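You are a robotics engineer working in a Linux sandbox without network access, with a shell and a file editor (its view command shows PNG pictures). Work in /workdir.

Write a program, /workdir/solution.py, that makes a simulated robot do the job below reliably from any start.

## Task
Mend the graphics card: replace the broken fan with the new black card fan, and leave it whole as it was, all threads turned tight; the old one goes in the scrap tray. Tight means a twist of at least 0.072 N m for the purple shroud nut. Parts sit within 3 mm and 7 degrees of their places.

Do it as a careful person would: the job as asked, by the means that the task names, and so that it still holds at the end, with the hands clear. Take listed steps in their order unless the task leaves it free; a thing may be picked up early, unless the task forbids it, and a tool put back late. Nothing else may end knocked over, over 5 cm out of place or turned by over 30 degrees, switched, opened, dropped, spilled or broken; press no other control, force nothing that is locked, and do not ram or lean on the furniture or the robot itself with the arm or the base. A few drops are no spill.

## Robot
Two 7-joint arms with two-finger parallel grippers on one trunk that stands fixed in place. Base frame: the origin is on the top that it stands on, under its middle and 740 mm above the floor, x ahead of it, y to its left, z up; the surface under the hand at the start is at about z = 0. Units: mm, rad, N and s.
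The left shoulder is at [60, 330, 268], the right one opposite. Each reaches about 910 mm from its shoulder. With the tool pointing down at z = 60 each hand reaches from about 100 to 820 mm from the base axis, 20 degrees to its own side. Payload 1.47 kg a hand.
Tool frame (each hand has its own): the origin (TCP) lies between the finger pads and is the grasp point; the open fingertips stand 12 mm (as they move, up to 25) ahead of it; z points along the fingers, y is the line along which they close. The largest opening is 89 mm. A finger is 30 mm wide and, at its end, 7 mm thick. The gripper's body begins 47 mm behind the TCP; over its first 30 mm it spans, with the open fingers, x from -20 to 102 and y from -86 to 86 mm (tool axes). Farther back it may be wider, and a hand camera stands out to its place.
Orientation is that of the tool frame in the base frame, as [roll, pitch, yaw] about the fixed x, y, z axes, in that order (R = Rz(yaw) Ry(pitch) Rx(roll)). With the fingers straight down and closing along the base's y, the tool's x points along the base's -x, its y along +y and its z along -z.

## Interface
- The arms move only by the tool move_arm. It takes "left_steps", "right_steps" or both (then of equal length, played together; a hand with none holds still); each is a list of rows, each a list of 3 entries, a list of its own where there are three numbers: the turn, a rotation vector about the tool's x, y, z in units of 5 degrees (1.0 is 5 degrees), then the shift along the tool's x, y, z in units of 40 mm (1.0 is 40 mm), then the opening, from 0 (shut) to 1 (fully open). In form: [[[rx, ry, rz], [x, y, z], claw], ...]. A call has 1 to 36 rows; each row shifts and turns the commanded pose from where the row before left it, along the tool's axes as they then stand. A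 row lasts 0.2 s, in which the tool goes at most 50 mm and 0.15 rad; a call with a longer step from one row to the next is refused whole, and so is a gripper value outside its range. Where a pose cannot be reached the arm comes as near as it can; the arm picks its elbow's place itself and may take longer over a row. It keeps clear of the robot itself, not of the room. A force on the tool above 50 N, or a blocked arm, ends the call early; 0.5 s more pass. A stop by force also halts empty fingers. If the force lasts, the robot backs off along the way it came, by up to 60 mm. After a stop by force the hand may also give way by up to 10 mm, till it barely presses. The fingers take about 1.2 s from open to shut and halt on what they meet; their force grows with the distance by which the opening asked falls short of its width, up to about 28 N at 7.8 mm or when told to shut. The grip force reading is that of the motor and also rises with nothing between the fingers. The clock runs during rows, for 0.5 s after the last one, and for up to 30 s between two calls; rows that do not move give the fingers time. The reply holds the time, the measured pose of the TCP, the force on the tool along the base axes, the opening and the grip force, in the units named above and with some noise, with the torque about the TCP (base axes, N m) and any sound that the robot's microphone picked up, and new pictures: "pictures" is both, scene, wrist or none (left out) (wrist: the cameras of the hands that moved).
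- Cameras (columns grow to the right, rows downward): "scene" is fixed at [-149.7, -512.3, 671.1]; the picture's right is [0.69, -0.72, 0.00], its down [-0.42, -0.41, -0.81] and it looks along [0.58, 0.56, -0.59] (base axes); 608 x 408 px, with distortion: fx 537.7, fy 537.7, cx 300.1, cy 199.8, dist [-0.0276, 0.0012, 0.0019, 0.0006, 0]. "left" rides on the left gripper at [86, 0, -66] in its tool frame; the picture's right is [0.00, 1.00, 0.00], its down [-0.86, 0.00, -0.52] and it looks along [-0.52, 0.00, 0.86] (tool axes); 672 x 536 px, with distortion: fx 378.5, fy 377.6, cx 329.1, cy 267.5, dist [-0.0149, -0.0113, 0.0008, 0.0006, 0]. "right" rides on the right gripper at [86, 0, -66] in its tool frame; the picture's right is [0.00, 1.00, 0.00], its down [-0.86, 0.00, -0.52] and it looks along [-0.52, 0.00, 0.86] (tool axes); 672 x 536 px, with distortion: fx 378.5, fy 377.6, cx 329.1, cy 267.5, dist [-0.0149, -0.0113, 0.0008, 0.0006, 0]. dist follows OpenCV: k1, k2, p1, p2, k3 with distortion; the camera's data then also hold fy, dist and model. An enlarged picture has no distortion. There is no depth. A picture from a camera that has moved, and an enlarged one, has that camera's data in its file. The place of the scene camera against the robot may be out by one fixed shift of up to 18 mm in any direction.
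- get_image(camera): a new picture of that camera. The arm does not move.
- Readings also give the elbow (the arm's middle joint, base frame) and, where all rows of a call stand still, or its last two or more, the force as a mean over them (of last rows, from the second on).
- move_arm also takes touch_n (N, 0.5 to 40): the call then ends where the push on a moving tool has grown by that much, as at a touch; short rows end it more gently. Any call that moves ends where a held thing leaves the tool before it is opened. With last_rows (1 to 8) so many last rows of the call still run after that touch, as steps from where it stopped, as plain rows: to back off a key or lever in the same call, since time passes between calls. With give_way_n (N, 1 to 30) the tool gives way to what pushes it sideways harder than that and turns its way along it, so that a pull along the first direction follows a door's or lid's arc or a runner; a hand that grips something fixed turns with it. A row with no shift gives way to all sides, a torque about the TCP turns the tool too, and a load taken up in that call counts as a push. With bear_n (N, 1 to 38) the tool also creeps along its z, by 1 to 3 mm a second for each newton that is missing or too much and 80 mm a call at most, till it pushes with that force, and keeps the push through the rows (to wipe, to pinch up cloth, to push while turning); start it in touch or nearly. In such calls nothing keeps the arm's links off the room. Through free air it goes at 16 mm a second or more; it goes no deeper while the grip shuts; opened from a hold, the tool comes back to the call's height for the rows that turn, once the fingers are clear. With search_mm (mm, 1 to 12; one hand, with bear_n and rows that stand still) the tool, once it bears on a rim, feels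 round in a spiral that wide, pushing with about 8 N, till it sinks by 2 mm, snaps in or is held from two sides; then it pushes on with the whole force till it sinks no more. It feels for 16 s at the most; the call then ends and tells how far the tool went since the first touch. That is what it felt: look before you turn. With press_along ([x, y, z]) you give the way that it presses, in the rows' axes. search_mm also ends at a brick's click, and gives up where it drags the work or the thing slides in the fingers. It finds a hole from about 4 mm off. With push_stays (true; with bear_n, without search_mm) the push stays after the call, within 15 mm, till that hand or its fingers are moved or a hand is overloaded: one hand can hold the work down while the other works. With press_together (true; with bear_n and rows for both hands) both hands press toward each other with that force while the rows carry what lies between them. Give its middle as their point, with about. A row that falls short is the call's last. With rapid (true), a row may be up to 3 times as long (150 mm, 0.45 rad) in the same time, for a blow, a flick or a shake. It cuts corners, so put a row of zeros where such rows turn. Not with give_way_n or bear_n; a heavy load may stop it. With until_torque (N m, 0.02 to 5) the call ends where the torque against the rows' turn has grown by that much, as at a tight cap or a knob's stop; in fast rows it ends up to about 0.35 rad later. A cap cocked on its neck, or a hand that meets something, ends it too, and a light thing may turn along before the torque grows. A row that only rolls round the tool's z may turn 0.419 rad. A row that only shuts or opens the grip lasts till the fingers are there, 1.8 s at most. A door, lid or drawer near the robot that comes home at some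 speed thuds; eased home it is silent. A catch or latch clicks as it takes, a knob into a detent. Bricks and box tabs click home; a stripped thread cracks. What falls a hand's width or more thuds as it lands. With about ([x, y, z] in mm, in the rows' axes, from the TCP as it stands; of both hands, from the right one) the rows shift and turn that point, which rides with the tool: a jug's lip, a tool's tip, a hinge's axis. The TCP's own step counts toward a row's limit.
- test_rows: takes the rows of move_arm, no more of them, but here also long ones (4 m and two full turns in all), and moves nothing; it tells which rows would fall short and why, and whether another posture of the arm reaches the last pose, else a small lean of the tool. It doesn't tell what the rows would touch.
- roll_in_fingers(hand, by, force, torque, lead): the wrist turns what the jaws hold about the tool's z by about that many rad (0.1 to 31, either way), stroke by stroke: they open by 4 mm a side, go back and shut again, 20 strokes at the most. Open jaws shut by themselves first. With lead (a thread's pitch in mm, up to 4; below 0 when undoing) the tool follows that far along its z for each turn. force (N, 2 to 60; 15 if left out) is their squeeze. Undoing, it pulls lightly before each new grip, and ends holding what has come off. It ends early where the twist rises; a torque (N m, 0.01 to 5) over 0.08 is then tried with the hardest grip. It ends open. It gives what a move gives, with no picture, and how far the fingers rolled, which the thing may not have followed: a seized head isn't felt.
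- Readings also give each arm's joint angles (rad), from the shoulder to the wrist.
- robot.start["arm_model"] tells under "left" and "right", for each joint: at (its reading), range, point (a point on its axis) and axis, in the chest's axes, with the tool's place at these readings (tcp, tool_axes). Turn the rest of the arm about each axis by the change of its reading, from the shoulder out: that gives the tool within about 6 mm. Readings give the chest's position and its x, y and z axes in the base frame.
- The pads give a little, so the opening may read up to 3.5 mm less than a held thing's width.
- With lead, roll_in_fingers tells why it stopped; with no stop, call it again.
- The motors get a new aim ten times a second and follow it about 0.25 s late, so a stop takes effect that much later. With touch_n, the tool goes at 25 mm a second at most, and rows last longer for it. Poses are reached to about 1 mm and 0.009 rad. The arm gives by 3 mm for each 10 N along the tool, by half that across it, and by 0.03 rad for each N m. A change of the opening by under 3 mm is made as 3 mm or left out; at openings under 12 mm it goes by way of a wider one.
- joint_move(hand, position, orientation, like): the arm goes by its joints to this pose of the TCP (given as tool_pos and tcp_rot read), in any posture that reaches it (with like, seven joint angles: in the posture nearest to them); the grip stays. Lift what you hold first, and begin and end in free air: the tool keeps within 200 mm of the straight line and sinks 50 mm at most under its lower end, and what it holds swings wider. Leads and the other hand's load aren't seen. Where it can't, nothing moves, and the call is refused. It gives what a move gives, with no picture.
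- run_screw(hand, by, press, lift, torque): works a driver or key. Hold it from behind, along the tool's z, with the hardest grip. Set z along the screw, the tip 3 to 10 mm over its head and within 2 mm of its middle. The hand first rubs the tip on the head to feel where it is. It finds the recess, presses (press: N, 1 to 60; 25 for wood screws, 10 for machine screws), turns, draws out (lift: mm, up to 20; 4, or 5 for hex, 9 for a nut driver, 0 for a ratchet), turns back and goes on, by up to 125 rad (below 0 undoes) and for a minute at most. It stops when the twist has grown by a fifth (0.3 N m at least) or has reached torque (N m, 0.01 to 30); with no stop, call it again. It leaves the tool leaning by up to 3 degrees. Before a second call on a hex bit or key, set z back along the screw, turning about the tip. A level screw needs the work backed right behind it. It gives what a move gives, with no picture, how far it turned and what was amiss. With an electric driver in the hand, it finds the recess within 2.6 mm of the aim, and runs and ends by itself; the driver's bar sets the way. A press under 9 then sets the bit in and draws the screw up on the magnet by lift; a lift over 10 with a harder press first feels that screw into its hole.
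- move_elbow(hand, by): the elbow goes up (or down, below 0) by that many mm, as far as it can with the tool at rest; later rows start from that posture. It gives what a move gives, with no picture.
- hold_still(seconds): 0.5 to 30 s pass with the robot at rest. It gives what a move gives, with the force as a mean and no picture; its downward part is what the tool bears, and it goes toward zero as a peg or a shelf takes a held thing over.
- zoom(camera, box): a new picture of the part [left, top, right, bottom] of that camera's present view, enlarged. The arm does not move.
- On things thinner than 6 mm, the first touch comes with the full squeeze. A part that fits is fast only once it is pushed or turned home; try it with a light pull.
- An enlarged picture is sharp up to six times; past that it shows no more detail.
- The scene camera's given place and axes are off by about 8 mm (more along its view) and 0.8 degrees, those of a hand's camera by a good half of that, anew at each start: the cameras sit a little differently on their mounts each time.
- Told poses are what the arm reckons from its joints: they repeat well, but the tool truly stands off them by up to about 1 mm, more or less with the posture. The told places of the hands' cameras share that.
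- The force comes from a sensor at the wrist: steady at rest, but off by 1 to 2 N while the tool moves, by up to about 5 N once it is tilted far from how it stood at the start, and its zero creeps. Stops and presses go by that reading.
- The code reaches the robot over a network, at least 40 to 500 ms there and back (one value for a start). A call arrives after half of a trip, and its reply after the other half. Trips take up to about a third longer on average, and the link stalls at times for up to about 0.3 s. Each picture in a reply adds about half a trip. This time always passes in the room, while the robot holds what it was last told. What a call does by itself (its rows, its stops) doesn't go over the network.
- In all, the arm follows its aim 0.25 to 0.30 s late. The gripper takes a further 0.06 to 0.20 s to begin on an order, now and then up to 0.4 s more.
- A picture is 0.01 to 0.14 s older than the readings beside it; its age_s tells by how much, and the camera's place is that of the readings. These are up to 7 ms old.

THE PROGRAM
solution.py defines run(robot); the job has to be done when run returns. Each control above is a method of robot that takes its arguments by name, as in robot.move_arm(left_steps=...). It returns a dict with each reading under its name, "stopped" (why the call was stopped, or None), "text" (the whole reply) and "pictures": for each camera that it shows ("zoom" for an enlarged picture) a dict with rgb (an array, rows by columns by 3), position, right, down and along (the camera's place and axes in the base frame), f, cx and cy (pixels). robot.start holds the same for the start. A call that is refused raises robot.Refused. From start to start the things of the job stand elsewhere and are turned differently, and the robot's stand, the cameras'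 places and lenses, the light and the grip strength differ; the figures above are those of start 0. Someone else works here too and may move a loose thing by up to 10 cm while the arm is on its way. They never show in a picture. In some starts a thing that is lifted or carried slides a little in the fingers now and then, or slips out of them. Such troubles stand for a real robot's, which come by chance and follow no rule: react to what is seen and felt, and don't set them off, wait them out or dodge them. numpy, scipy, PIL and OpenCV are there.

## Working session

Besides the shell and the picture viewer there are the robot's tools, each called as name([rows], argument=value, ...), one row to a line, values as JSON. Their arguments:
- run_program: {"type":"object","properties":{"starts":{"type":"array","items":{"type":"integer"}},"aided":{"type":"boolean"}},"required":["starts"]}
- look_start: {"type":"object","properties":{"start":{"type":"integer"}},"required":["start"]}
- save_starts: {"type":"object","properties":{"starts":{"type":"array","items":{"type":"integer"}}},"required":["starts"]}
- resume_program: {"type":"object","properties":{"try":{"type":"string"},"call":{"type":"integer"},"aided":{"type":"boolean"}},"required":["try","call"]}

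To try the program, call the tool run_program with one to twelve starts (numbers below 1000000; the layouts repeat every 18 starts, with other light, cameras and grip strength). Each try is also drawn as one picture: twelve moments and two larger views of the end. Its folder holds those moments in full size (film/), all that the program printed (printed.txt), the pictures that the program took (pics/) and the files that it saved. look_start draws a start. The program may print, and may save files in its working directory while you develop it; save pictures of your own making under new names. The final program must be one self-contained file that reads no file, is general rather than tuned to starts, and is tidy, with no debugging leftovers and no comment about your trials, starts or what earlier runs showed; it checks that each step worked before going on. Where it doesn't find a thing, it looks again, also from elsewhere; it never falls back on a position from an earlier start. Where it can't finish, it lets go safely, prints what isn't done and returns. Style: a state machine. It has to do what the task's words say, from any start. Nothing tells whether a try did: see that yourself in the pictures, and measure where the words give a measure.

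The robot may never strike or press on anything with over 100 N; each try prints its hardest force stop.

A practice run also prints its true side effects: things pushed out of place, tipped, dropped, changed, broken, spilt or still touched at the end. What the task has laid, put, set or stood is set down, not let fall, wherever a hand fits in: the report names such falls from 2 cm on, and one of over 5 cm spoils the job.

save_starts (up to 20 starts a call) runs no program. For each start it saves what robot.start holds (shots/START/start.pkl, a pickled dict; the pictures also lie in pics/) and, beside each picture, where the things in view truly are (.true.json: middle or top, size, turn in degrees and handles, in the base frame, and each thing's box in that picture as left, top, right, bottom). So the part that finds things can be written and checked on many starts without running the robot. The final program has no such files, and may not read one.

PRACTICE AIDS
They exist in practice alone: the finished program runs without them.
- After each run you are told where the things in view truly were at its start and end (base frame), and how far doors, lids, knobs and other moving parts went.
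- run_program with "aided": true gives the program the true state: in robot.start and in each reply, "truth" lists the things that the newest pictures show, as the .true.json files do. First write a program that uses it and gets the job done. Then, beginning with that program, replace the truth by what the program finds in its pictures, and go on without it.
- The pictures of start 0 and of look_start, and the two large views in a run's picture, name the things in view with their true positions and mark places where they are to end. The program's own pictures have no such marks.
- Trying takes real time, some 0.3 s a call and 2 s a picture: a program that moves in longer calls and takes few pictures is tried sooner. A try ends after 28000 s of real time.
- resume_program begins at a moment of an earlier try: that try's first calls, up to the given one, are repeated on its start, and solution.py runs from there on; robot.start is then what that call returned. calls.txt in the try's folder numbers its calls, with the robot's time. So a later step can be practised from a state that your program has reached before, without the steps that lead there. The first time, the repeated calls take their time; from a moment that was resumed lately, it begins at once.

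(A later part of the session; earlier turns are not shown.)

```bash
cd /workdir && wc -l src/*.py dev/*.py && cat src/a_head.py src/b_arm.py
```

```text
   69 src/a_head.py
  240 src/b_arm.py
  181 src/c_see.py
  268 src/d_parts.py
  127 src/e_bench.py
  277 src/f_hand.py
  327 src/g_job.py
   71 dev/base.py
   77 dev/common.py
   24 dev/e_back.py
   23 dev/e_cal.py
   36 dev/e_cycle.py
   25 dev/e_drop.py
   10 dev/e_look.py
   13 dev/e_plan.py
   31 dev/e_reach.py
    6 dev/e_stop.py
   17 dev/e_strip.py
   13 dev/e_torque.py
   11 dev/e_tray.py
   27 dev/kin.py
 1873 total
"""Mend the graphics card: swap its broken fan for the spare one and close it up again.

Lengths are in mm, angles in rad and forces in N. Poses are 4 x 4 matrices in the base frame.
"""
from collections import Counter, namedtuple
from contextlib import suppress
from dataclasses import dataclass, replace
from itertools import combinations, product

import cv2
import numpy as np
from scipy import ndimage
from scipy.optimize import least_squares
from scipy.spatial.transform import Rotation

PI = np.pi
UP = np.array([0.0, 0.0, 1.0])


class Setback(Exception):
    """A step did not work; the state machine looks at the bench again and carries on."""


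def rotation(vector):
    return cv2.Rodrigues(np.asarray(vector, float))[0]


def pose_of(place, yaw=0.0):
    pose = np.eye(4)
    pose[:3, :3], pose[:3, 3] = rotation(yaw * UP), place
    return pose


def nudged(pose, change):
    step = np.eye(4)
    step[:3, :3], step[:3, 3] = rotation(change[3:]), change[:3]
    return pose @ step


def apply(pose, points):
    return np.asarray(points, float) @ pose[:3, :3].T + pose[:3, 3]


def yaw_of(pose):
    return np.arctan2(pose[1, 0], pose[0, 0])


def tilt_of(pose):
    return np.arccos(np.clip(pose[2, 2], -1, 1))


def wrap(angle, period=2 * PI):
    return (angle + period / 2) % period - period / 2


def levelled(pose, height):
    return pose_of([*pose[:2, 3], height], yaw_of(pose))


def turned_to(pose, heading, period):
    """The same part, described with its x axis as near to a heading as its symmetry allows."""
    turn = heading - yaw_of(pose)
    return nudged(pose, [0, 0, 0, 0, 0, turn - (wrap(turn, period) if period else 0)])


def length(vector):
    return np.linalg.norm(vector, axis=-1)


# ---------------------------------------------------------------- the arms

FULL_OPENING = 89.0
ROWS_PER_CALL = 36
WRIST_RANGE = 2.85
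WRIST_BEHIND = 250.0
ROOMY_RADIUS = 255.0
ELBOW_ROOM = 165.0


class Spot(namedtuple('Spot', 'x y z heading tip_x tip_y', defaults=[0.0, 0.0])):
    """A tool pose: fingers down and the camera's side toward a heading, then tipped about the base's x and y axes."""

    @classmethod
    def of(cls, pose, heading):
        """The spot of a pose, with its heading within half a turn of the given one."""
        tip = np.cross(pose[:3, 2], UP) / np.sinc(1 - tilt_of(pose) / PI)
        return cls(*pose[:3, 3], heading + wrap(yaw_of(rotation(-tip) @ pose[:3, :3]) - heading), *tip[:2])

    @property
    def place(self):
        return np.array(self[:3])

    @property
    def lean(self):
        return length(self[4:])

    @property
    def pose(self):
        pose = pose_of(self.place, self.heading)
        pose[:3, :3] = rotation([*self[4:], 0]) @ pose[:3, :3] * [1, -1, -1]
        return pose

    def at(self, z):
        return self._replace(z=z)

    def spun(self, turn):
        return self._replace(heading=self.heading + turn)

    def shifted(self, by):
        return Spot(*(self.place + by), *self[3:])


class Arm:
    """One arm. It keeps track of the commanded pose, since rows are steps from there."""

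    def __init__(self, bench, side):
        self.bench, self.robot, self.side = bench, bench.robot, side
        start = self.robot.start
        model = start['arm_model'][side]
        chest = pose_of(start['chest position'])
        chest[:3, :3] = np.array(start['chest axes']).T
        self.zero = np.array(model['at'])
        self.limits = np.array(model['range'])
        self.pivots = apply(chest, model['point'])
        self.axes = np.array(model['axis']) @ chest[:3, :3].T
        self.axes /= length(self.axes)[:, None]
        self.tool = pose_of(model['tcp'])
        self.tool[:3, :3] = np.array(model['tool_axes']).T
        self.tool = chest @ self.tool
        self.base = self.pivots[0, :2]
        self.gap = min(FULL_OPENING, self.opening)
        self.adopt(PI)

    def read(self, name):
        return self.bench.reply[f'{self.side}_{name}']

    @property
    def pose(self):
        pose = pose_of(self.read('tool_pos'))
        pose[:3, :3] = Rotation.from_euler('xyz', self.read('tcp_rot')).as_matrix()
        return pose

    @property
    def place(self):
        return np.array(self.read('tool_pos'), float)

    @property
    def opening(self):
        return self.read('opening')

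    @property
    def force(self):
        return np.array(self.bench.reply.get(f'{self.side}_mean force', self.read('contact_force')), float)

    def adopt(self, heading):
        """Take the measured pose for the commanded one."""
        self.aim, self.spot, self.trust = self.pose, Spot.of(self.pose, heading), 1

    def bearing(self, place):
        """The heading at which the last joint stands in the middle of its range."""
        return np.arctan2(*(np.asarray(place[:2]) - self.base)[::-1])

    def facing(self, place, heading, lean=0.0):
        """The spot at a place with the fingers tipped toward a heading."""
        middle = self.bearing(place)
        return Spot(*place, middle + wrap(heading - middle), lean * np.sin(heading), -lean * np.cos(heading))

    def spot_of(self, pose):
        return Spot.of(pose, self.bearing(pose[:3, 3]))

    def roll(self, spot):
        """How far the last joint stands from the middle of its range at a spot."""
        return abs(spot.heading - self.bearing(spot))

    def forward(self, joints):
        carried, pivots, axes = np.eye(4), [], []
        turns = Rotation.from_rotvec(self.axes * (joints - self.zero)[:, None]).as_matrix()
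        for pivot, axis, turn in zip(self.pivots, self.axes, turns):
            pivots.append(apply(carried, pivot))
            axes.append(carried[:3, :3] @ axis)
            step = pose_of(pivot - turn @ pivot)
            step[:3, :3] = turn
            carried = carried @ step
        return carried @ self.tool, np.array(pivots), np.array(axes)

    def posture(self, spot):
        """Joint angles for a spot, with the elbow up and the arm as nearly in one plane as may be."""
        middle, way = self.bearing(spot), np.sign(self.axes[0, 2])
        like = np.array([way * middle, -0.3, 0.0, 2.2, 0.0, 1.25, way * (middle - spot.heading)])
        stiff = np.array([0.05, 0.05, 1.0, 0.05, 1.0, 0.05, 0.01])
        joints, goal = like.copy(), spot.pose
        for pull in [0.01] * 40 + [0.0] * 20:
            pose, pivots, axes = self.forward(joints)
            error = np.r_[(goal - pose)[:3, 3] / 300, Rotation.from_matrix(goal[:3, :3] @ pose[:3, :3].T).as_rotvec()]
            slope = np.vstack([np.cross(axes, pose[:3, 3] - pivots).T / 300, axes.T])
            step = np.linalg.solve(slope.T @ slope + np.diag(pull * stiff + 1e-3),
                                   slope.T @ error + pull * stiff * (like - joints))
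            joints = np.clip(joints + step / max(1, abs(step).max() / 0.4), *self.limits.T)
        return joints

    def cramp(self, spot):
        """How much too near to the base a spot brings the wrist, which would throw the elbow far back."""
        return max(0.0, ROOMY_RADIUS - length(apply(spot.pose, -WRIST_BEHIND * UP)[:2] - self.base))

    def jump(self, spot, like=None):
        """Go by the joints, into a plain posture unless another is given."""
        like = self.posture(spot) if like is None else like
        self.bench.reply = self.robot.joint_move(
            hand=self.side, position=spot.place.tolist(), like=like.tolist(),
            orientation=Rotation.from_matrix(spot.pose[:3, :3]).as_euler('xyz').tolist())
        if self.bench.reply['stopped']:
            self.adopt(self.bearing(self.place))
            raise Setback(self.bench.reply['stopped'])
        self.spot, self.aim, self.trust = spot, spot.pose, 8

    def straighten(self):
        """Bring the elbow back up if it has swung to a side, in steps that leave the tool in its place."""
        joints, plain = np.array(self.read('joint angles')), self.posture(self.spot)
        swing = abs(plain - joints)[:3].max()
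        if swing > 0.3:
            with suppress(self.robot.Refused):
                for like in np.linspace(joints, plain, int(swing / 0.45) + 2)[1:]:
                    self.jump(self.spot, like)
            note('elbow', swing, self.read('elbow'), self.place - self.spot.place)
            self.go(self.spot, rest=1)

    def plan(self, steps, stride, swing):
        """Spot and finger gap for each row. A step is a spot to go straight to, or a gap to set."""
        here, gap = self.spot, self.gap
        path = [] if np.allclose(self.aim, here.pose) else [(here, gap)]
        for step in steps:
            if not isinstance(step, Spot):
                gap = min(float(step), FULL_OPENING)
                path.append((here, gap))
                continue
            leg = np.subtract(step, here)
            most = swing if np.allclose(np.delete(leg, 3), 0) else min(swing, 0.13)
            count = int(np.ceil(max(1, length(leg[:3]) / stride, (abs(leg[3]) + length(leg[4:])) / most)))
            path += [(Spot(*(here + leg * (k + 1) / count)), gap) for k in range(count)]
            here = step
        return path

    def rows(self, path):
        rows, before = [], self.aim
        for spot, gap in path:
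            step = np.linalg.inv(before) @ spot.pose
            turn = Rotation.from_matrix(step[:3, :3]).as_rotvec() / np.radians(5)
            rows.append([turn.round(7).tolist(), (step[:3, 3] / 40).round(7).tolist(), gap / FULL_OPENING])
            before = spot.pose
        return {f'{self.side}_steps': rows}

    def reaches(self, *steps):
        """Whether the arm can take the steps, with its elbow not far out to the side at the end."""
        if self.roll(steps[-1]) > WRIST_RANGE or abs(self.forward(self.posture(steps[-1]))[1][3, 1] - self.base[1]) > ELBOW_ROOM:
            return False
        path = self.plan(steps, 400.0, 0.13)
        thinned = path[::-int(np.ceil(len(path) / ROWS_PER_CALL))][::-1]
        return 'every row is in reach' in self.robot.test_rows(**self.rows(thinned))['text']

    def move(self, *steps, stride=40.0, swing=0.13, rest=0, **options):
        """Take the steps; tells why the arm stopped early, or None."""
        path = self.plan(steps, stride, swing)
        path += path[-1:] * rest
        for k in range(0, len(path), ROWS_PER_CALL):
            part = path[k:k + ROWS_PER_CALL]
            self.bench.reply = self.robot.move_arm(**self.rows(part), **options)
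            stopped, (goal, self.gap) = self.bench.reply['stopped'], part[-1]
            if stopped or 'bear_n' in options:
                guarded = stopped and options and 'bear_n' not in options and 'measured' not in stopped
                self.halt(goal, on_line=guarded)
                return stopped
            self.spot, self.aim = goal, goal.pose
        if not options:
            self.trim(at_rest=rest > 1)
        return None

    def go(self, *steps, **options):
        """Take steps that nothing should stand in the way of."""
        stopped = self.move(*steps, **options)
        if stopped:
            raise Setback(stopped)
        if length(self.place - self.spot.place) > 6:
            self.adopt(self.spot.heading)
            raise Setback('the arm fell short')

    def route(self, spot, level):
        """Up to a level at least, across, and down to a spot."""
        level = max(level, self.spot.z, spot.z)
        return [self.spot.at(level)] * bool(self.spot.z < level - 0.1) + [spot.at(level)] + [spot] * bool(spot.z < level - 0.1)

    def halt(self, goal, on_line):
        """Take up the commanded pose after a call that ended short of its goal."""
        start, trust = np.array(self.spot), self.trust
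        self.adopt((self.spot.heading + goal.heading) / 2)
        if on_line:
            leg = goal - start
            self.spot = Spot(*(start + leg * ((self.spot - start) @ leg) / (leg @ leg)))
            self.aim, self.trust = self.spot.pose, min(trust, 4)

    def trim(self, at_rest):
        """Let the readings in free air correct the record of the commanded pose: little by little, unless it is far out."""
        error = np.linalg.inv(self.aim) @ self.pose
        change = np.r_[error[:3, 3], Rotation.from_matrix(error[:3, :3]).as_rotvec()]
        close = length(change[:3]) < 3 and length(change[3:]) < 0.02
        if self.opening < self.gap + 4 and (close or at_rest and length(self.force) < 3):
            self.trust = min(self.trust + 1, 8) if close else 1
            self.aim = nudged(self.aim, change / self.trust)
```

```bash
cd /workdir && cat src/c_see.py src/d_parts.py
```

```text
# ---------------------------------------------------------------- pictures

TABLE_COLOUR = np.array([0.81, 1.0, 1.19])


def purple(rgb):
    return np.minimum(rgb[..., 0], rgb[..., 2]) - rgb[..., 1]


def red(rgb):
    return rgb[..., 0] - rgb[..., 1:].max(-1)


def warm(rgb):
    return rgb[..., 0] - rgb[..., 2]


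def pale(rgb):
    return rgb.min(-1)


def dark(rgb):
    return -pale(rgb)


def share(tint, rgb):
    """A tint's strength, whatever the light."""
    return tint(rgb) / (rgb.mean(-1) + 0.15)


class View:
    """A white-balanced picture with its camera's pose and lens."""

    def __init__(self, picture, mount, gains):
        self.told = pose_of(picture['position'])
        self.told[:3, :3] = np.array([picture['right'], picture['down'], picture['along']]).T
        self.stand(self.told @ mount)
        self.focal = np.array([picture['f'], picture.get('fy', picture['f'])])
        self.middle = np.array([picture['cx'], picture['cy']])
        self.lens = np.array(picture.get('dist', np.zeros(5)), float)
        self.rgb = cv2.GaussianBlur((picture['rgb'] * gains).astype(np.float32), (0, 0), 0.8)
        self.size = np.array(self.rgb.shape[1::-1])

    def stand(self, pose):
        self.pose, self.eye = pose, pose[:3, 3]

    def project(self, points):
        seen = (np.asarray(points, float) - self.eye) @ self.pose[:3, :3]
        x, y = np.moveaxis(np.clip(seen[..., :2] / np.maximum(seen[..., 2:], 1e-3), -1.25, 1.25), -1, 0)
        k1, k2, p1, p2, k3 = self.lens
        square = x * x + y * y
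        bulge = 1 + square * (k1 + square * (k2 + square * k3))
        return self.middle + self.focal * np.stack([x * bulge + 2 * p1 * x * y + p2 * (square + 2 * x * x),
                                                    y * bulge + 2 * p2 * x * y + p1 * (square + 2 * y * y)], -1)

    def locate(self, pixels, height):
        """The points at a height that the pixels show."""
        flat = (np.asarray(pixels, float).reshape(-1, 1, 2) - self.middle) / self.focal
        flat = cv2.undistortPoints(flat, np.eye(3), self.lens)[:, 0]
        rays = np.c_[flat, np.ones(len(flat))] @ self.pose[:3, :3].T
        return self.eye + rays * ((height - self.eye[2]) / rays[:, 2])[:, None]

    def shows(self, pixels, margin=0):
        return ((pixels >= margin) & (pixels <= self.size - 1 - margin)).all(-1)

    def colours(self, pixels):
        return cv2.remap(self.rgb, pixels.astype(np.float32), None, cv2.INTER_LINEAR, borderMode=cv2.BORDER_REPLICATE)


def cross_sight(views, places):
    """The point on both lines from two views' eyes through a place each, and by how much the lines miss it."""
    eyes = np.array([view.eye for view in views])
    rays = places - eyes
    ends = eyes + rays * np.linalg.lstsq(rays.T * [1, -1], eyes[1] - eyes[0], rcond=None)[0][:, None]
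    return ends.mean(0), length(ends[1] - ends[0])


def find_outlines(view, mask, height):
    """The outlines of a mask's patches, laid on the plane at a height."""
    mask = cv2.morphologyEx(mask.astype(np.uint8), cv2.MORPH_OPEN, np.ones((2, 2), np.uint8))
    contours = cv2.findContours(mask, cv2.RETR_LIST, cv2.CHAIN_APPROX_NONE)[0]
    return [view.locate(contour, height)[:, :2].astype(np.float32) for contour in contours if len(contour) > 10]


def find_blobs(view, tint, levels, height, smallest, largest):
    """Middles of the compact patches where a tint is over one of the levels, with an area in a range of square mm."""
    blobs, strength = [], share(tint, view.rgb)
    for outline in (outline for level in levels for outline in find_outlines(view, strength > level, height)):
        moments = cv2.moments(cv2.convexHull(outline))
        area = moments['m00']
        if smallest < area < largest and area > 1.7 * cv2.minEnclosingCircle(outline)[1] ** 2:
            middle = np.array([moments['m10'] / area, moments['m01'] / area, height])
            blobs += [middle] * all(length(middle - other) > 8 for other in blobs)
    return blobs


# ---------------------------------------------------------------- outlines, and fitting them to pictures

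Shape = namedtuple('Shape', 'edges tint contrast')
Fit = namedtuple('Fit', 'pose support')


def circle(x, y, radius, count=32):
    """Points and outward normals of a disc's edge, or of a hole's for a radius below zero."""
    angles = np.arange(count) * 2 * PI / count
    ways = np.c_[np.cos(angles), np.sin(angles)]
    return [x, y] + abs(radius) * ways, np.sign(radius) * ways


def oblong(half_x, half_y, corner, step=3.0):
    points, normals = [], []
    for normal, out, along in (([1, 0], half_x, half_y), ([0, 1], half_y, half_x)):
        for sign, run in product((1, -1), np.linspace(corner - along, along - corner, int(2 * along / step))):
            points.append(sign * out * np.array(normal) + run * np.array(normal[::-1]))
            normals.append(sign * np.array(normal))
    return np.array(points), np.array(normals, float)


def rim(outline, top, foot, eye):
    """Silhouette of an upright wall: its foot where the wall faces the eye, else its top edge."""
    points, normals = outline
    heights = np.where(((eye[:2] - points) * normals).sum(1) > 0, foot, top)
    normals = np.c_[normals, np.zeros(len(points))]
    return np.stack([np.c_[points, heights], normals, np.cross(UP, normals)], 1)[np.isfinite(heights)]


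def post(x, y, radius, top, foot, eye, count=8):
    """The two side lines of an upright cylinder."""
    toward = eye[:2] - [x, y]
    if length(toward) < 0.2 * abs(eye[2] - top):
        return np.zeros((0, 3, 3))
    lines = []
    for sign, height in product((1, -1), np.linspace(foot, top, count)):
        angle = np.arctan2(toward[1], toward[0]) + sign * np.arccos(radius / length(toward))
        normal = np.array([np.cos(angle), np.sin(angle), 0.0])
        lines.append([[x, y, height] + radius * normal, normal, UP])
    return np.array(lines)


def find_edges(view, shape, pose, reach):
    """How far out the picture's edges lie from the shape's, and how that changes with the pose."""
    points, normals, tangents = np.moveaxis(shape.edges(apply(np.linalg.inv(pose), view.eye)), 1, 0)

    def pixels(shift=0.0):
        return view.project(apply(pose, points + shift))

    here = pixels()
    across = (pixels(0.1 * tangents) - here)[:, ::-1] * [1, -1]
    across *= np.sign((across * (pixels(0.1 * normals) - here)).sum(1))[:, None] / (length(across)[:, None] + 1e-9)
    scale = view.focal[0] / ((apply(pose, points) - view.eye) @ view.pose[:3, 2])
    width = max(0.25, reach / 8, 1.5 / scale.mean())
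    offsets = np.linspace(-reach, reach, 33)
    ahead, behind = (view.colours(here[:, None] + (scale[:, None] * across)[:, None] * (offsets + side)[:, None])
                     for side in (width, -width))
    light = (ahead + behind).mean((1, 2))[:, None] / 2 + 0.15
    drop = ndimage.gaussian_filter1d((shape.tint(behind) - shape.tint(ahead)) / light, 1.0, axis=1, mode='nearest')
    rows, best = np.arange(len(points)), (drop * np.exp(-0.5 * (offsets / reach) ** 2)).argmax(1)
    near = abs(offsets - offsets[best][:, None]) < 1.6 * width
    peak = np.maximum(drop - 0.6 * drop[rows, best][:, None], 0) * near + 1e-9 * near
    found = (drop[rows, best] > shape.contrast) & (best % 32 > 0)
    moves = list(np.eye(3)) + [np.cross(axis, points) for axis in np.eye(3)]
    slopes = np.stack([((pixels(1e-3 * move) - here) * across).sum(1) * 1e3 / scale for move in moves], 1)
    shown = view.shows(here, 2)
    return np.where(found, peak @ offsets / peak.sum(1), np.inf)[shown], slopes[shown]


def fit(views, shapes, pose, freedom, reach=3.0):
    """Fit outlines to the views. Freedom is how far the pose may be out along its own six axes."""
    prior, moved = 1 / np.maximum(freedom, 1e-6) ** 2, np.zeros(6)
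    for reach in np.geomspace(reach, 0.8, 5):
        misses, slopes = map(np.concatenate, zip(*(find_edges(view, shape, pose, reach) for view, shape in product(views, shapes))))
        found, count = np.isfinite(misses), len(misses)
        misses, slopes, change = misses[found], slopes[found], np.zeros(6)
        for spread in np.geomspace(reach, reach / 4, 8):
            weights = 4.0 / (1 + ((misses - slopes @ change) / spread) ** 2) ** 2
            change = np.linalg.solve(slopes.T * weights @ slopes + np.diag(prior), slopes.T * weights @ misses - prior * moved)
        pose, moved = nudged(pose, change), moved + change
    close = max(0.35, 1.3 * length(views[0].eye - pose[:3, 3]) / views[0].focal[0])
    return Fit(pose, (abs(misses - slopes @ change) < close).sum() / max(count, 10))


# ---------------------------------------------------------------- the parts
# A loose part's frame lies in the middle of its top face; the card's lies on the table under its middle.

STUDS = [(-21.0, -76.0), (21.0, -76.0), (21.0, 76.0), (-21.0, 76.0)]
SEAT_Y = 36.0
FAN_TOP, PLATE_TOP, STUD_TOP, NUT_TOP = 42.0, 45.0, 54.0, 58.5
TRAY_FLOOR = 4.0
FAN_MARKS = [(-20.0, -20.0), (20.0, -20.0), (20.0, 20.0), (-20.0, 20.0)]
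HUB_DEPTH = 0.9


def nut_edges(eye):
    """The silhouette of the knurl and the collar from any side, and the mouth of the bore where it shows."""
    knurl, collar, step, foot = 7.8, 6.6, -10.2, -13.3
    edges = np.concatenate([*(rim(circle(0, 0, radius), z, z, eye) for radius, z in ((knurl, 0), (knurl, step), (collar, foot))),
                            post(0, 0, knurl + 0.1, -1, step + 1, eye, 5), post(0, 0, collar, step - 0.8, foot + 0.5, eye, 3)])
    rays = edges[:, :1] + np.linspace(-16, 16, 65)[:, None] * (edges[:, :1] - eye) / length(eye)
    radii = np.select([rays[..., 2] > -0.05, rays[..., 2] > step + 0.05, rays[..., 2] > foot + 0.05], [0, knurl, collar])
    mouth = rim(circle(0, 0, -2.32, 24), *[foot * (eye[2] < 0)] * 2, eye)
    return np.concatenate([edges[(length(rays[..., :2]) > radii - 0.05).all(1)], mouth[:24 * (abs(eye[2]) > 0.6 * length(eye))]])


def held_nut_edges(eye):
    edges = np.concatenate([rim(circle(0, 0, 7.8, 48), 0, np.nan, eye), rim(circle(0, 0, 7.05, 48), np.nan, -12.4, eye)])
    return edges[abs(edges[:, 0, 1]) < 4.5]


def bore_edges(eye):
    return rim(circle(0, 0, -2.32, 24), 0, 0, eye)


def shroud_edges(eye):
    holes = [rim(circle(0, y, -23.0), 0, np.nan, eye) for y in (-SEAT_Y, SEAT_Y)]
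    holes += [rim(circle(x, y, -2.7, 12), 0, 0, eye) for x, y in STUDS]
    return np.concatenate(holes + [rim(oblong(29, 84, 2, 5.0), 0, np.nan, eye)])


def tray_edges(eye):
    return rim(oblong(55, 60, 3), 0, -24, eye)


def hub_edges(eye):
    return rim(circle(0, 0, 7.8), -HUB_DEPTH, -HUB_DEPTH, eye)


def mark_edges(eye):
    return np.concatenate([rim(circle(x, y, -1.55, 12), 0, 0, eye) for x, y in FAN_MARKS])


def standoff_edges(eye):
    corners, lines = circle(0, 0, 4.04, 6)[0][:, ::-1], []
    for stud, sign in product(STUDS, (1, -1)):
        toward = np.r_[eye[:2] - stud, 0]
        normal = sign * np.cross(UP, toward) / length(toward)
        corner = stud + corners[(corners @ normal[:2]).argmax()]
        if length(toward) > 0.2 * eye[2]:
            lines += [[[*corner, height], normal, UP] for height in np.linspace(28, FAN_TOP - 1, 12)]
    return np.reshape(lines, (-1, 3, 3))


def stud_edges(eye):
    return np.concatenate([post(0, 0, 2.0, -1.5, -7.5, eye), rim(circle(0, 0, 2.0, 16), -0.8, np.nan, eye)])


KNURL = Shape(nut_edges, purple, 0.04)
HELD_KNURL = Shape(held_nut_edges, dark, 0.15)
BORE = Shape(bore_edges, pale, 0.06)
PLATE = Shape(shroud_edges, pale, 0.12)
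WALLS = Shape(tray_edges, red, 0.2)
HUB = Shape(hub_edges, red, 0.15)
MARKS = Shape(mark_edges, pale, 0.1)
STANDOFFS = Shape(standoff_edges, warm, 0.1)
STUD = Shape(stud_edges, dark, 0.1)


def spot_nuts(view, height):
    return [pose_of(blob + 4 * UP) for blob in find_blobs(view, purple, (0.06, 0.09, 0.13), height - 4, 110, 600)]


def spot_hubs(view, height):
    return find_blobs(view, red, (0.3, 0.45), height, 110, 330)


def spot_shrouds(view, height):
    """Pairs of fan holes in a pale plate, at whatever slant."""
    def misses(change, guess, rings):
        into = np.linalg.inv(nudged(guess, change))
        eye, points = apply(into, view.eye), apply(into, rings)
        points = eye + (points - eye) * eye[2] / (eye[2] - points[:, 2:])
        return np.hypot(points[:, 0], abs(points[:, 1]) - SEAT_Y) - 22.5

    holes, shrouds = [], []
    for outline in (outline for level in (1.05, 0.8) for outline in find_outlines(view, pale(view.rgb) < level, height)):
        hull = cv2.convexHull(outline)[:, 0]
        middle, sizes, _ = cv2.fitEllipse(hull.repeat(5, 0))
        if 12 < min(sizes) and 34 < max(sizes) < 70 and all(length(np.subtract(middle, other[:2])) > 8 for other, _ in holes):
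            holes.append((np.r_[middle, height], np.c_[hull, np.full(len(hull), height)]))
    for (a, ring_a), (b, ring_b) in combinations(holes, 2):
        if 45 < length(b - a) < 110:
            guess = pose_of((a + b) / 2, np.arctan2(*(b - a)[1::-1]) + PI / 2)
            best = min((least_squares(misses, [0, 0, 0, 0, roll, 0], x_scale=[30, 30, 30, 1, 1, 1], loss='soft_l1', max_nfev=40,
                                      args=(guess, np.r_[ring_a, ring_b])) for roll in (-0.6, 0.6)), key=lambda best: best.cost)
            pose = nudged(guess, best.x)
            if np.median(abs(best.fun)) < 1 and abs(pose[2, 3] - height) < 90:
                pose[:3, 3] = view.locate(view.project(pose[:3, 3]), height)[0]
                shrouds.append(pose)
    return shrouds


def spot_fans(view, height):
    """Squares of four ring marks."""
    middle, steps = view.locate(view.size / 2, height)[0], np.arange(-130, 130, 1 / 3)
    grid = middle + np.stack([*np.meshgrid(steps, steps), np.zeros((len(steps),) * 2)], -1)
    pixels = view.project(grid)
    top = pale(view.colours(pixels)) + 0.1
    core = cv2.GaussianBlur(top, (0, 0), 1.5)
    ring = np.min([ndimage.shift(core, way, order=0, mode='nearest') for way in circle(0, 0, 6.3, 16)[0]], 0)
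    score = ndimage.uniform_filter(ring / core, 3) * view.shows(pixels, 3)
    peaks = np.argwhere((score == ndimage.maximum_filter(score, 13)) & (score > 1.1))
    peaks = tuple(peaks[np.argsort(-score[tuple(peaks.T)])[:40]].T)
    marks, pixels, squares = grid[peaks], pixels[peaks], {}
    for a, b in combinations(range(len(marks)), 2):
        middle, arm = (marks[a] + marks[b]) / 2, np.cross(UP, marks[b] - marks[a]) / 2
        gaps = length(marks - [[middle - arm], [middle + arm]])
        if 21 < length(arm) < 37 and gaps.min(1).max() < 7:
            corners = [a, gaps[0].argmin(), b, gaps[1].argmin()]
            squares[frozenset(corners)] = corners, pose_of(middle, np.arctan2(arm[1], arm[0]) - 0.75 * PI)
    fans, model = [], np.c_[FAN_MARKS, np.zeros(4)]
    for corners, guess in squares.values():
        best = least_squares(lambda change: (view.project(apply(nudged(guess, change), model)) - pixels[corners]).ravel(),
                             np.zeros(6), x_scale=[30, 30, 30, 1, 1, 1])
        if abs(best.fun).max() < 0.5 * view.focal[0] / length(view.eye - guess[:3, 3]):
            fans.append(nudged(guess, best.x))
    return fans


def colour_round(view, pose, radius):
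    """The median colour on a circle about a part's middle."""
    points = np.c_[circle(0, 0, radius, 24)[0], np.zeros(24)]
    return np.median(view.colours(view.project(apply(pose, points))[None])[0], 0)


def spot_black_fans(view, height):
    return [fan for fan in spot_fans(view, height) if share(red, colour_round(view, fan, 4)) > 0.35]


def spot_red_hubs(view, height):
    """From afar, where its marks do not show, a black fan is a red disc in a dark ring."""
    discs = [pose_of(blob + HUB_DEPTH * UP) for blob in spot_hubs(view, height - HUB_DEPTH)]
    return [disc for disc in discs if colour_round(view, disc, 22).mean() < 0.6]


def spot_broken_fans(view, height):
    hubs = [(fan, colour_round(view, fan, 4)) for fan in spot_fans(view, height)]
    return [fan for fan, hub in hubs if share(red, hub) < 0.35 and share(warm, hub) > 0.1]


def spot_trays(view, height):
    trays = []
    for outline in find_outlines(view, share(red, view.rgb) > 0.3, height):
        middle, sizes, angle = cv2.minAreaRect(outline)
        if 95 < min(sizes) and max(sizes) < 150:
            trays.append(pose_of([*middle, height], np.radians(angle) + PI / 2 * (sizes[0] > sizes[1])))
    return trays


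def spot_cards(view):
    """Four nuts in an oblong round one red hub; the card's y axis points to that hub."""
    nuts = [nut[:3, 3] * [1, 1, 0] for nut in spot_nuts(view, NUT_TOP)]
    diagonals = [(a, b) for a, b in combinations(nuts, 2) if abs(length(b - a) - 2 * length(STUDS[0])) < 10]
    hubs, cards = spot_hubs(view, FAN_TOP), []
    for (a, b), (c, d) in combinations(diagonals, 2):
        along = max(b - a + d - c, b - a + c - d, key=length)
        if length(a + b - c - d) < 12 and abs(min(length(a - c), length(a - d)) - 2 * STUDS[1][0]) < 7:
            ways = [pose_of((a + b + c + d) / 4, np.arctan2(along[1], along[0]) + turn) for turn in (PI / 2, -PI / 2)]
            ways = [way for way in ways if any(length(hub - apply(way, [0, SEAT_Y, FAN_TOP])) < 10 for hub in hubs)]
            cards += ways * (len(ways) == 1)
    return cards


@dataclass(frozen=True, eq=False)
class Kind:
    blocks: tuple               # x, y, half sizes and top of the blocks that it is made of; the first spans all
    height: float = 0.0
    period: float = 0.0         # the turn after which it looks the same; 0 if round
    spot: object = None         # finds it roughly in a view
    shapes: tuple = ()
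    held_shapes: tuple = ()     # what shows of it between the fingers
    slack: float = 0.0          # how far off a fit of the shapes may begin
    freedom: tuple = (5, 5, 5, 0.1, 0.1, 0.1)
    falls: tuple = ()           # turns about its middle into the ways that it may lie after a fall
    look: float = 95.0          # how far over its top the TCP is to see all of it
    depth: float = 0.0          # how far under its top the fingertips take it
    reach: float = 0.0          # how far ahead of the TCP they then are
    asides: tuple = (0,)        # how far from their middle it may sit
    widths: tuple = ()
    gap: float = FULL_OPENING

    @property
    def half(self):
        return self.blocks[0][2:4]

    @property
    def corners(self):
        return [(x, y, 0) for x, y in product(*np.outer(self.half, (1, -1)))]

    def tumbled(self, pose, turn):
        middle = pose_of(-self.height / 2 * UP)
        return nudged(pose @ middle, [0, 0, 0, *turn]) @ np.linalg.inv(middle)


NUT = Kind(((0, 0, 7, 7, 0),), 13.5, 0.0, spot_nuts, (KNURL,), (HELD_KNURL, BORE), 3.0, (5, 5, 5, 0.3, 0.3, 0),
           falls=((PI, 0, 0), *np.c_[circle(0, 0, PI / 2, 12)[0], np.zeros(12)]),
           depth=10.8, reach=25.3, asides=(0, -9, 9), widths=(11.5, 21.0), gap=26.0)
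SHROUD = Kind(((0, 0, 29, 84, 0), (0, 0, 24, 6, 9)), 10.0, PI, spot_shrouds, (PLATE,), (PLATE,), 7.0,
              falls=tuple(product((-0.2, 0.2), (-0.2, 0.2), [0])), depth=-1.7, reach=25.3, widths=(10.0, 14.0), gap=34.0)
BLACK_FAN = Kind(((0, 0, 25, 25, 0),), 12.0, PI / 2, spot_black_fans, (MARKS, HUB), (MARKS, HUB), 1.2,
                 depth=8.5, reach=23.0, widths=(48.0, 52.0), gap=64.0)
BROKEN_FAN = replace(BLACK_FAN, spot=spot_broken_fans, shapes=(MARKS,), held_shapes=(MARKS,))
TRAY = Kind(((0, 0, 55, 60, TRAY_FLOOR - 24), *((x, 0, 1.5, 60, 0) for x in (-53.5, 53.5)), *((0, y, 55, 1.5, 0) for y in (-58.5, 58.5))),
            24.0, PI, spot_trays, (WALLS,), (), 8.0, (20, 20, 0, 0, 0, 0.3), look=190.0, depth=-190.0)
FIXTURE = Kind(((0, 0, 60, 125, 5), (0, 0, 40, 95, 16), (0, 0, 28, 84, 30), *((x, y, 3, 3, STUD_TOP) for x, y in STUDS)), period=PI)


class Part:
    def __init__(self, name, kind, pose):
        self.name, self.kind, self.pose, self.lost = name, kind, pose, False
        self.slope = self.turned = 0.0

    def seen_at(self, pose):
        """A round part is described as if it stood upright about its middle, with x toward the side that its top leans to."""
        self.slope, self.lost = tilt_of(pose), False
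        if self.kind.period:
            self.pose = turned_to(pose, yaw_of(self.pose), self.kind.period)
        else:
            half = self.kind.height / 2 * UP
            self.pose = pose_of(apply(pose, -half) + half, np.arctan2(pose[1, 2], pose[0, 2]))

    def face(self, heading):
        """Describe the part with its x axis toward a heading, and keep count of how far that is from its own."""
        before, self.pose = self.pose, turned_to(self.pose, heading, self.kind.period)
        self.turned += yaw_of(np.linalg.inv(before) @ self.pose)

    @property
    def place(self):
        return self.pose[:3, 3]

    @property
    def stands_on_table(self):
        return abs(self.place[2] - self.kind.height) < 2.5 and self.slope < (0.08 if self.kind.period else 0.3)

    def distance(self, points):
        """How far points lie beside the part, seen from above."""
        local = (points - self.place) @ rotation(yaw_of(self.pose) * UP)
        return length(np.maximum(abs(local[..., :2]) - self.kind.half, 0))

    def height(self, points):
        """How high the part stands at or next to these points."""
        local, blocks = (points - self.place) @ rotation(yaw_of(self.pose) * UP)[:, :2], np.array(self.kind.blocks)
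        inside = (abs(local[:, None] - blocks[:, :2]) < blocks[:, 2:4] + 2).all(-1)
        return (inside * (self.place[2] + blocks[:, 4] + local @ self.pose[2, :2, None])).max(1)

    def miss(self, goal):
        """How far the part's worst corner lies from where it would be at a pose."""
        pose = turned_to(self.pose, yaw_of(goal), self.kind.period)
        return length(apply(pose, self.kind.corners) - apply(goal, self.kind.corners)).max()
```

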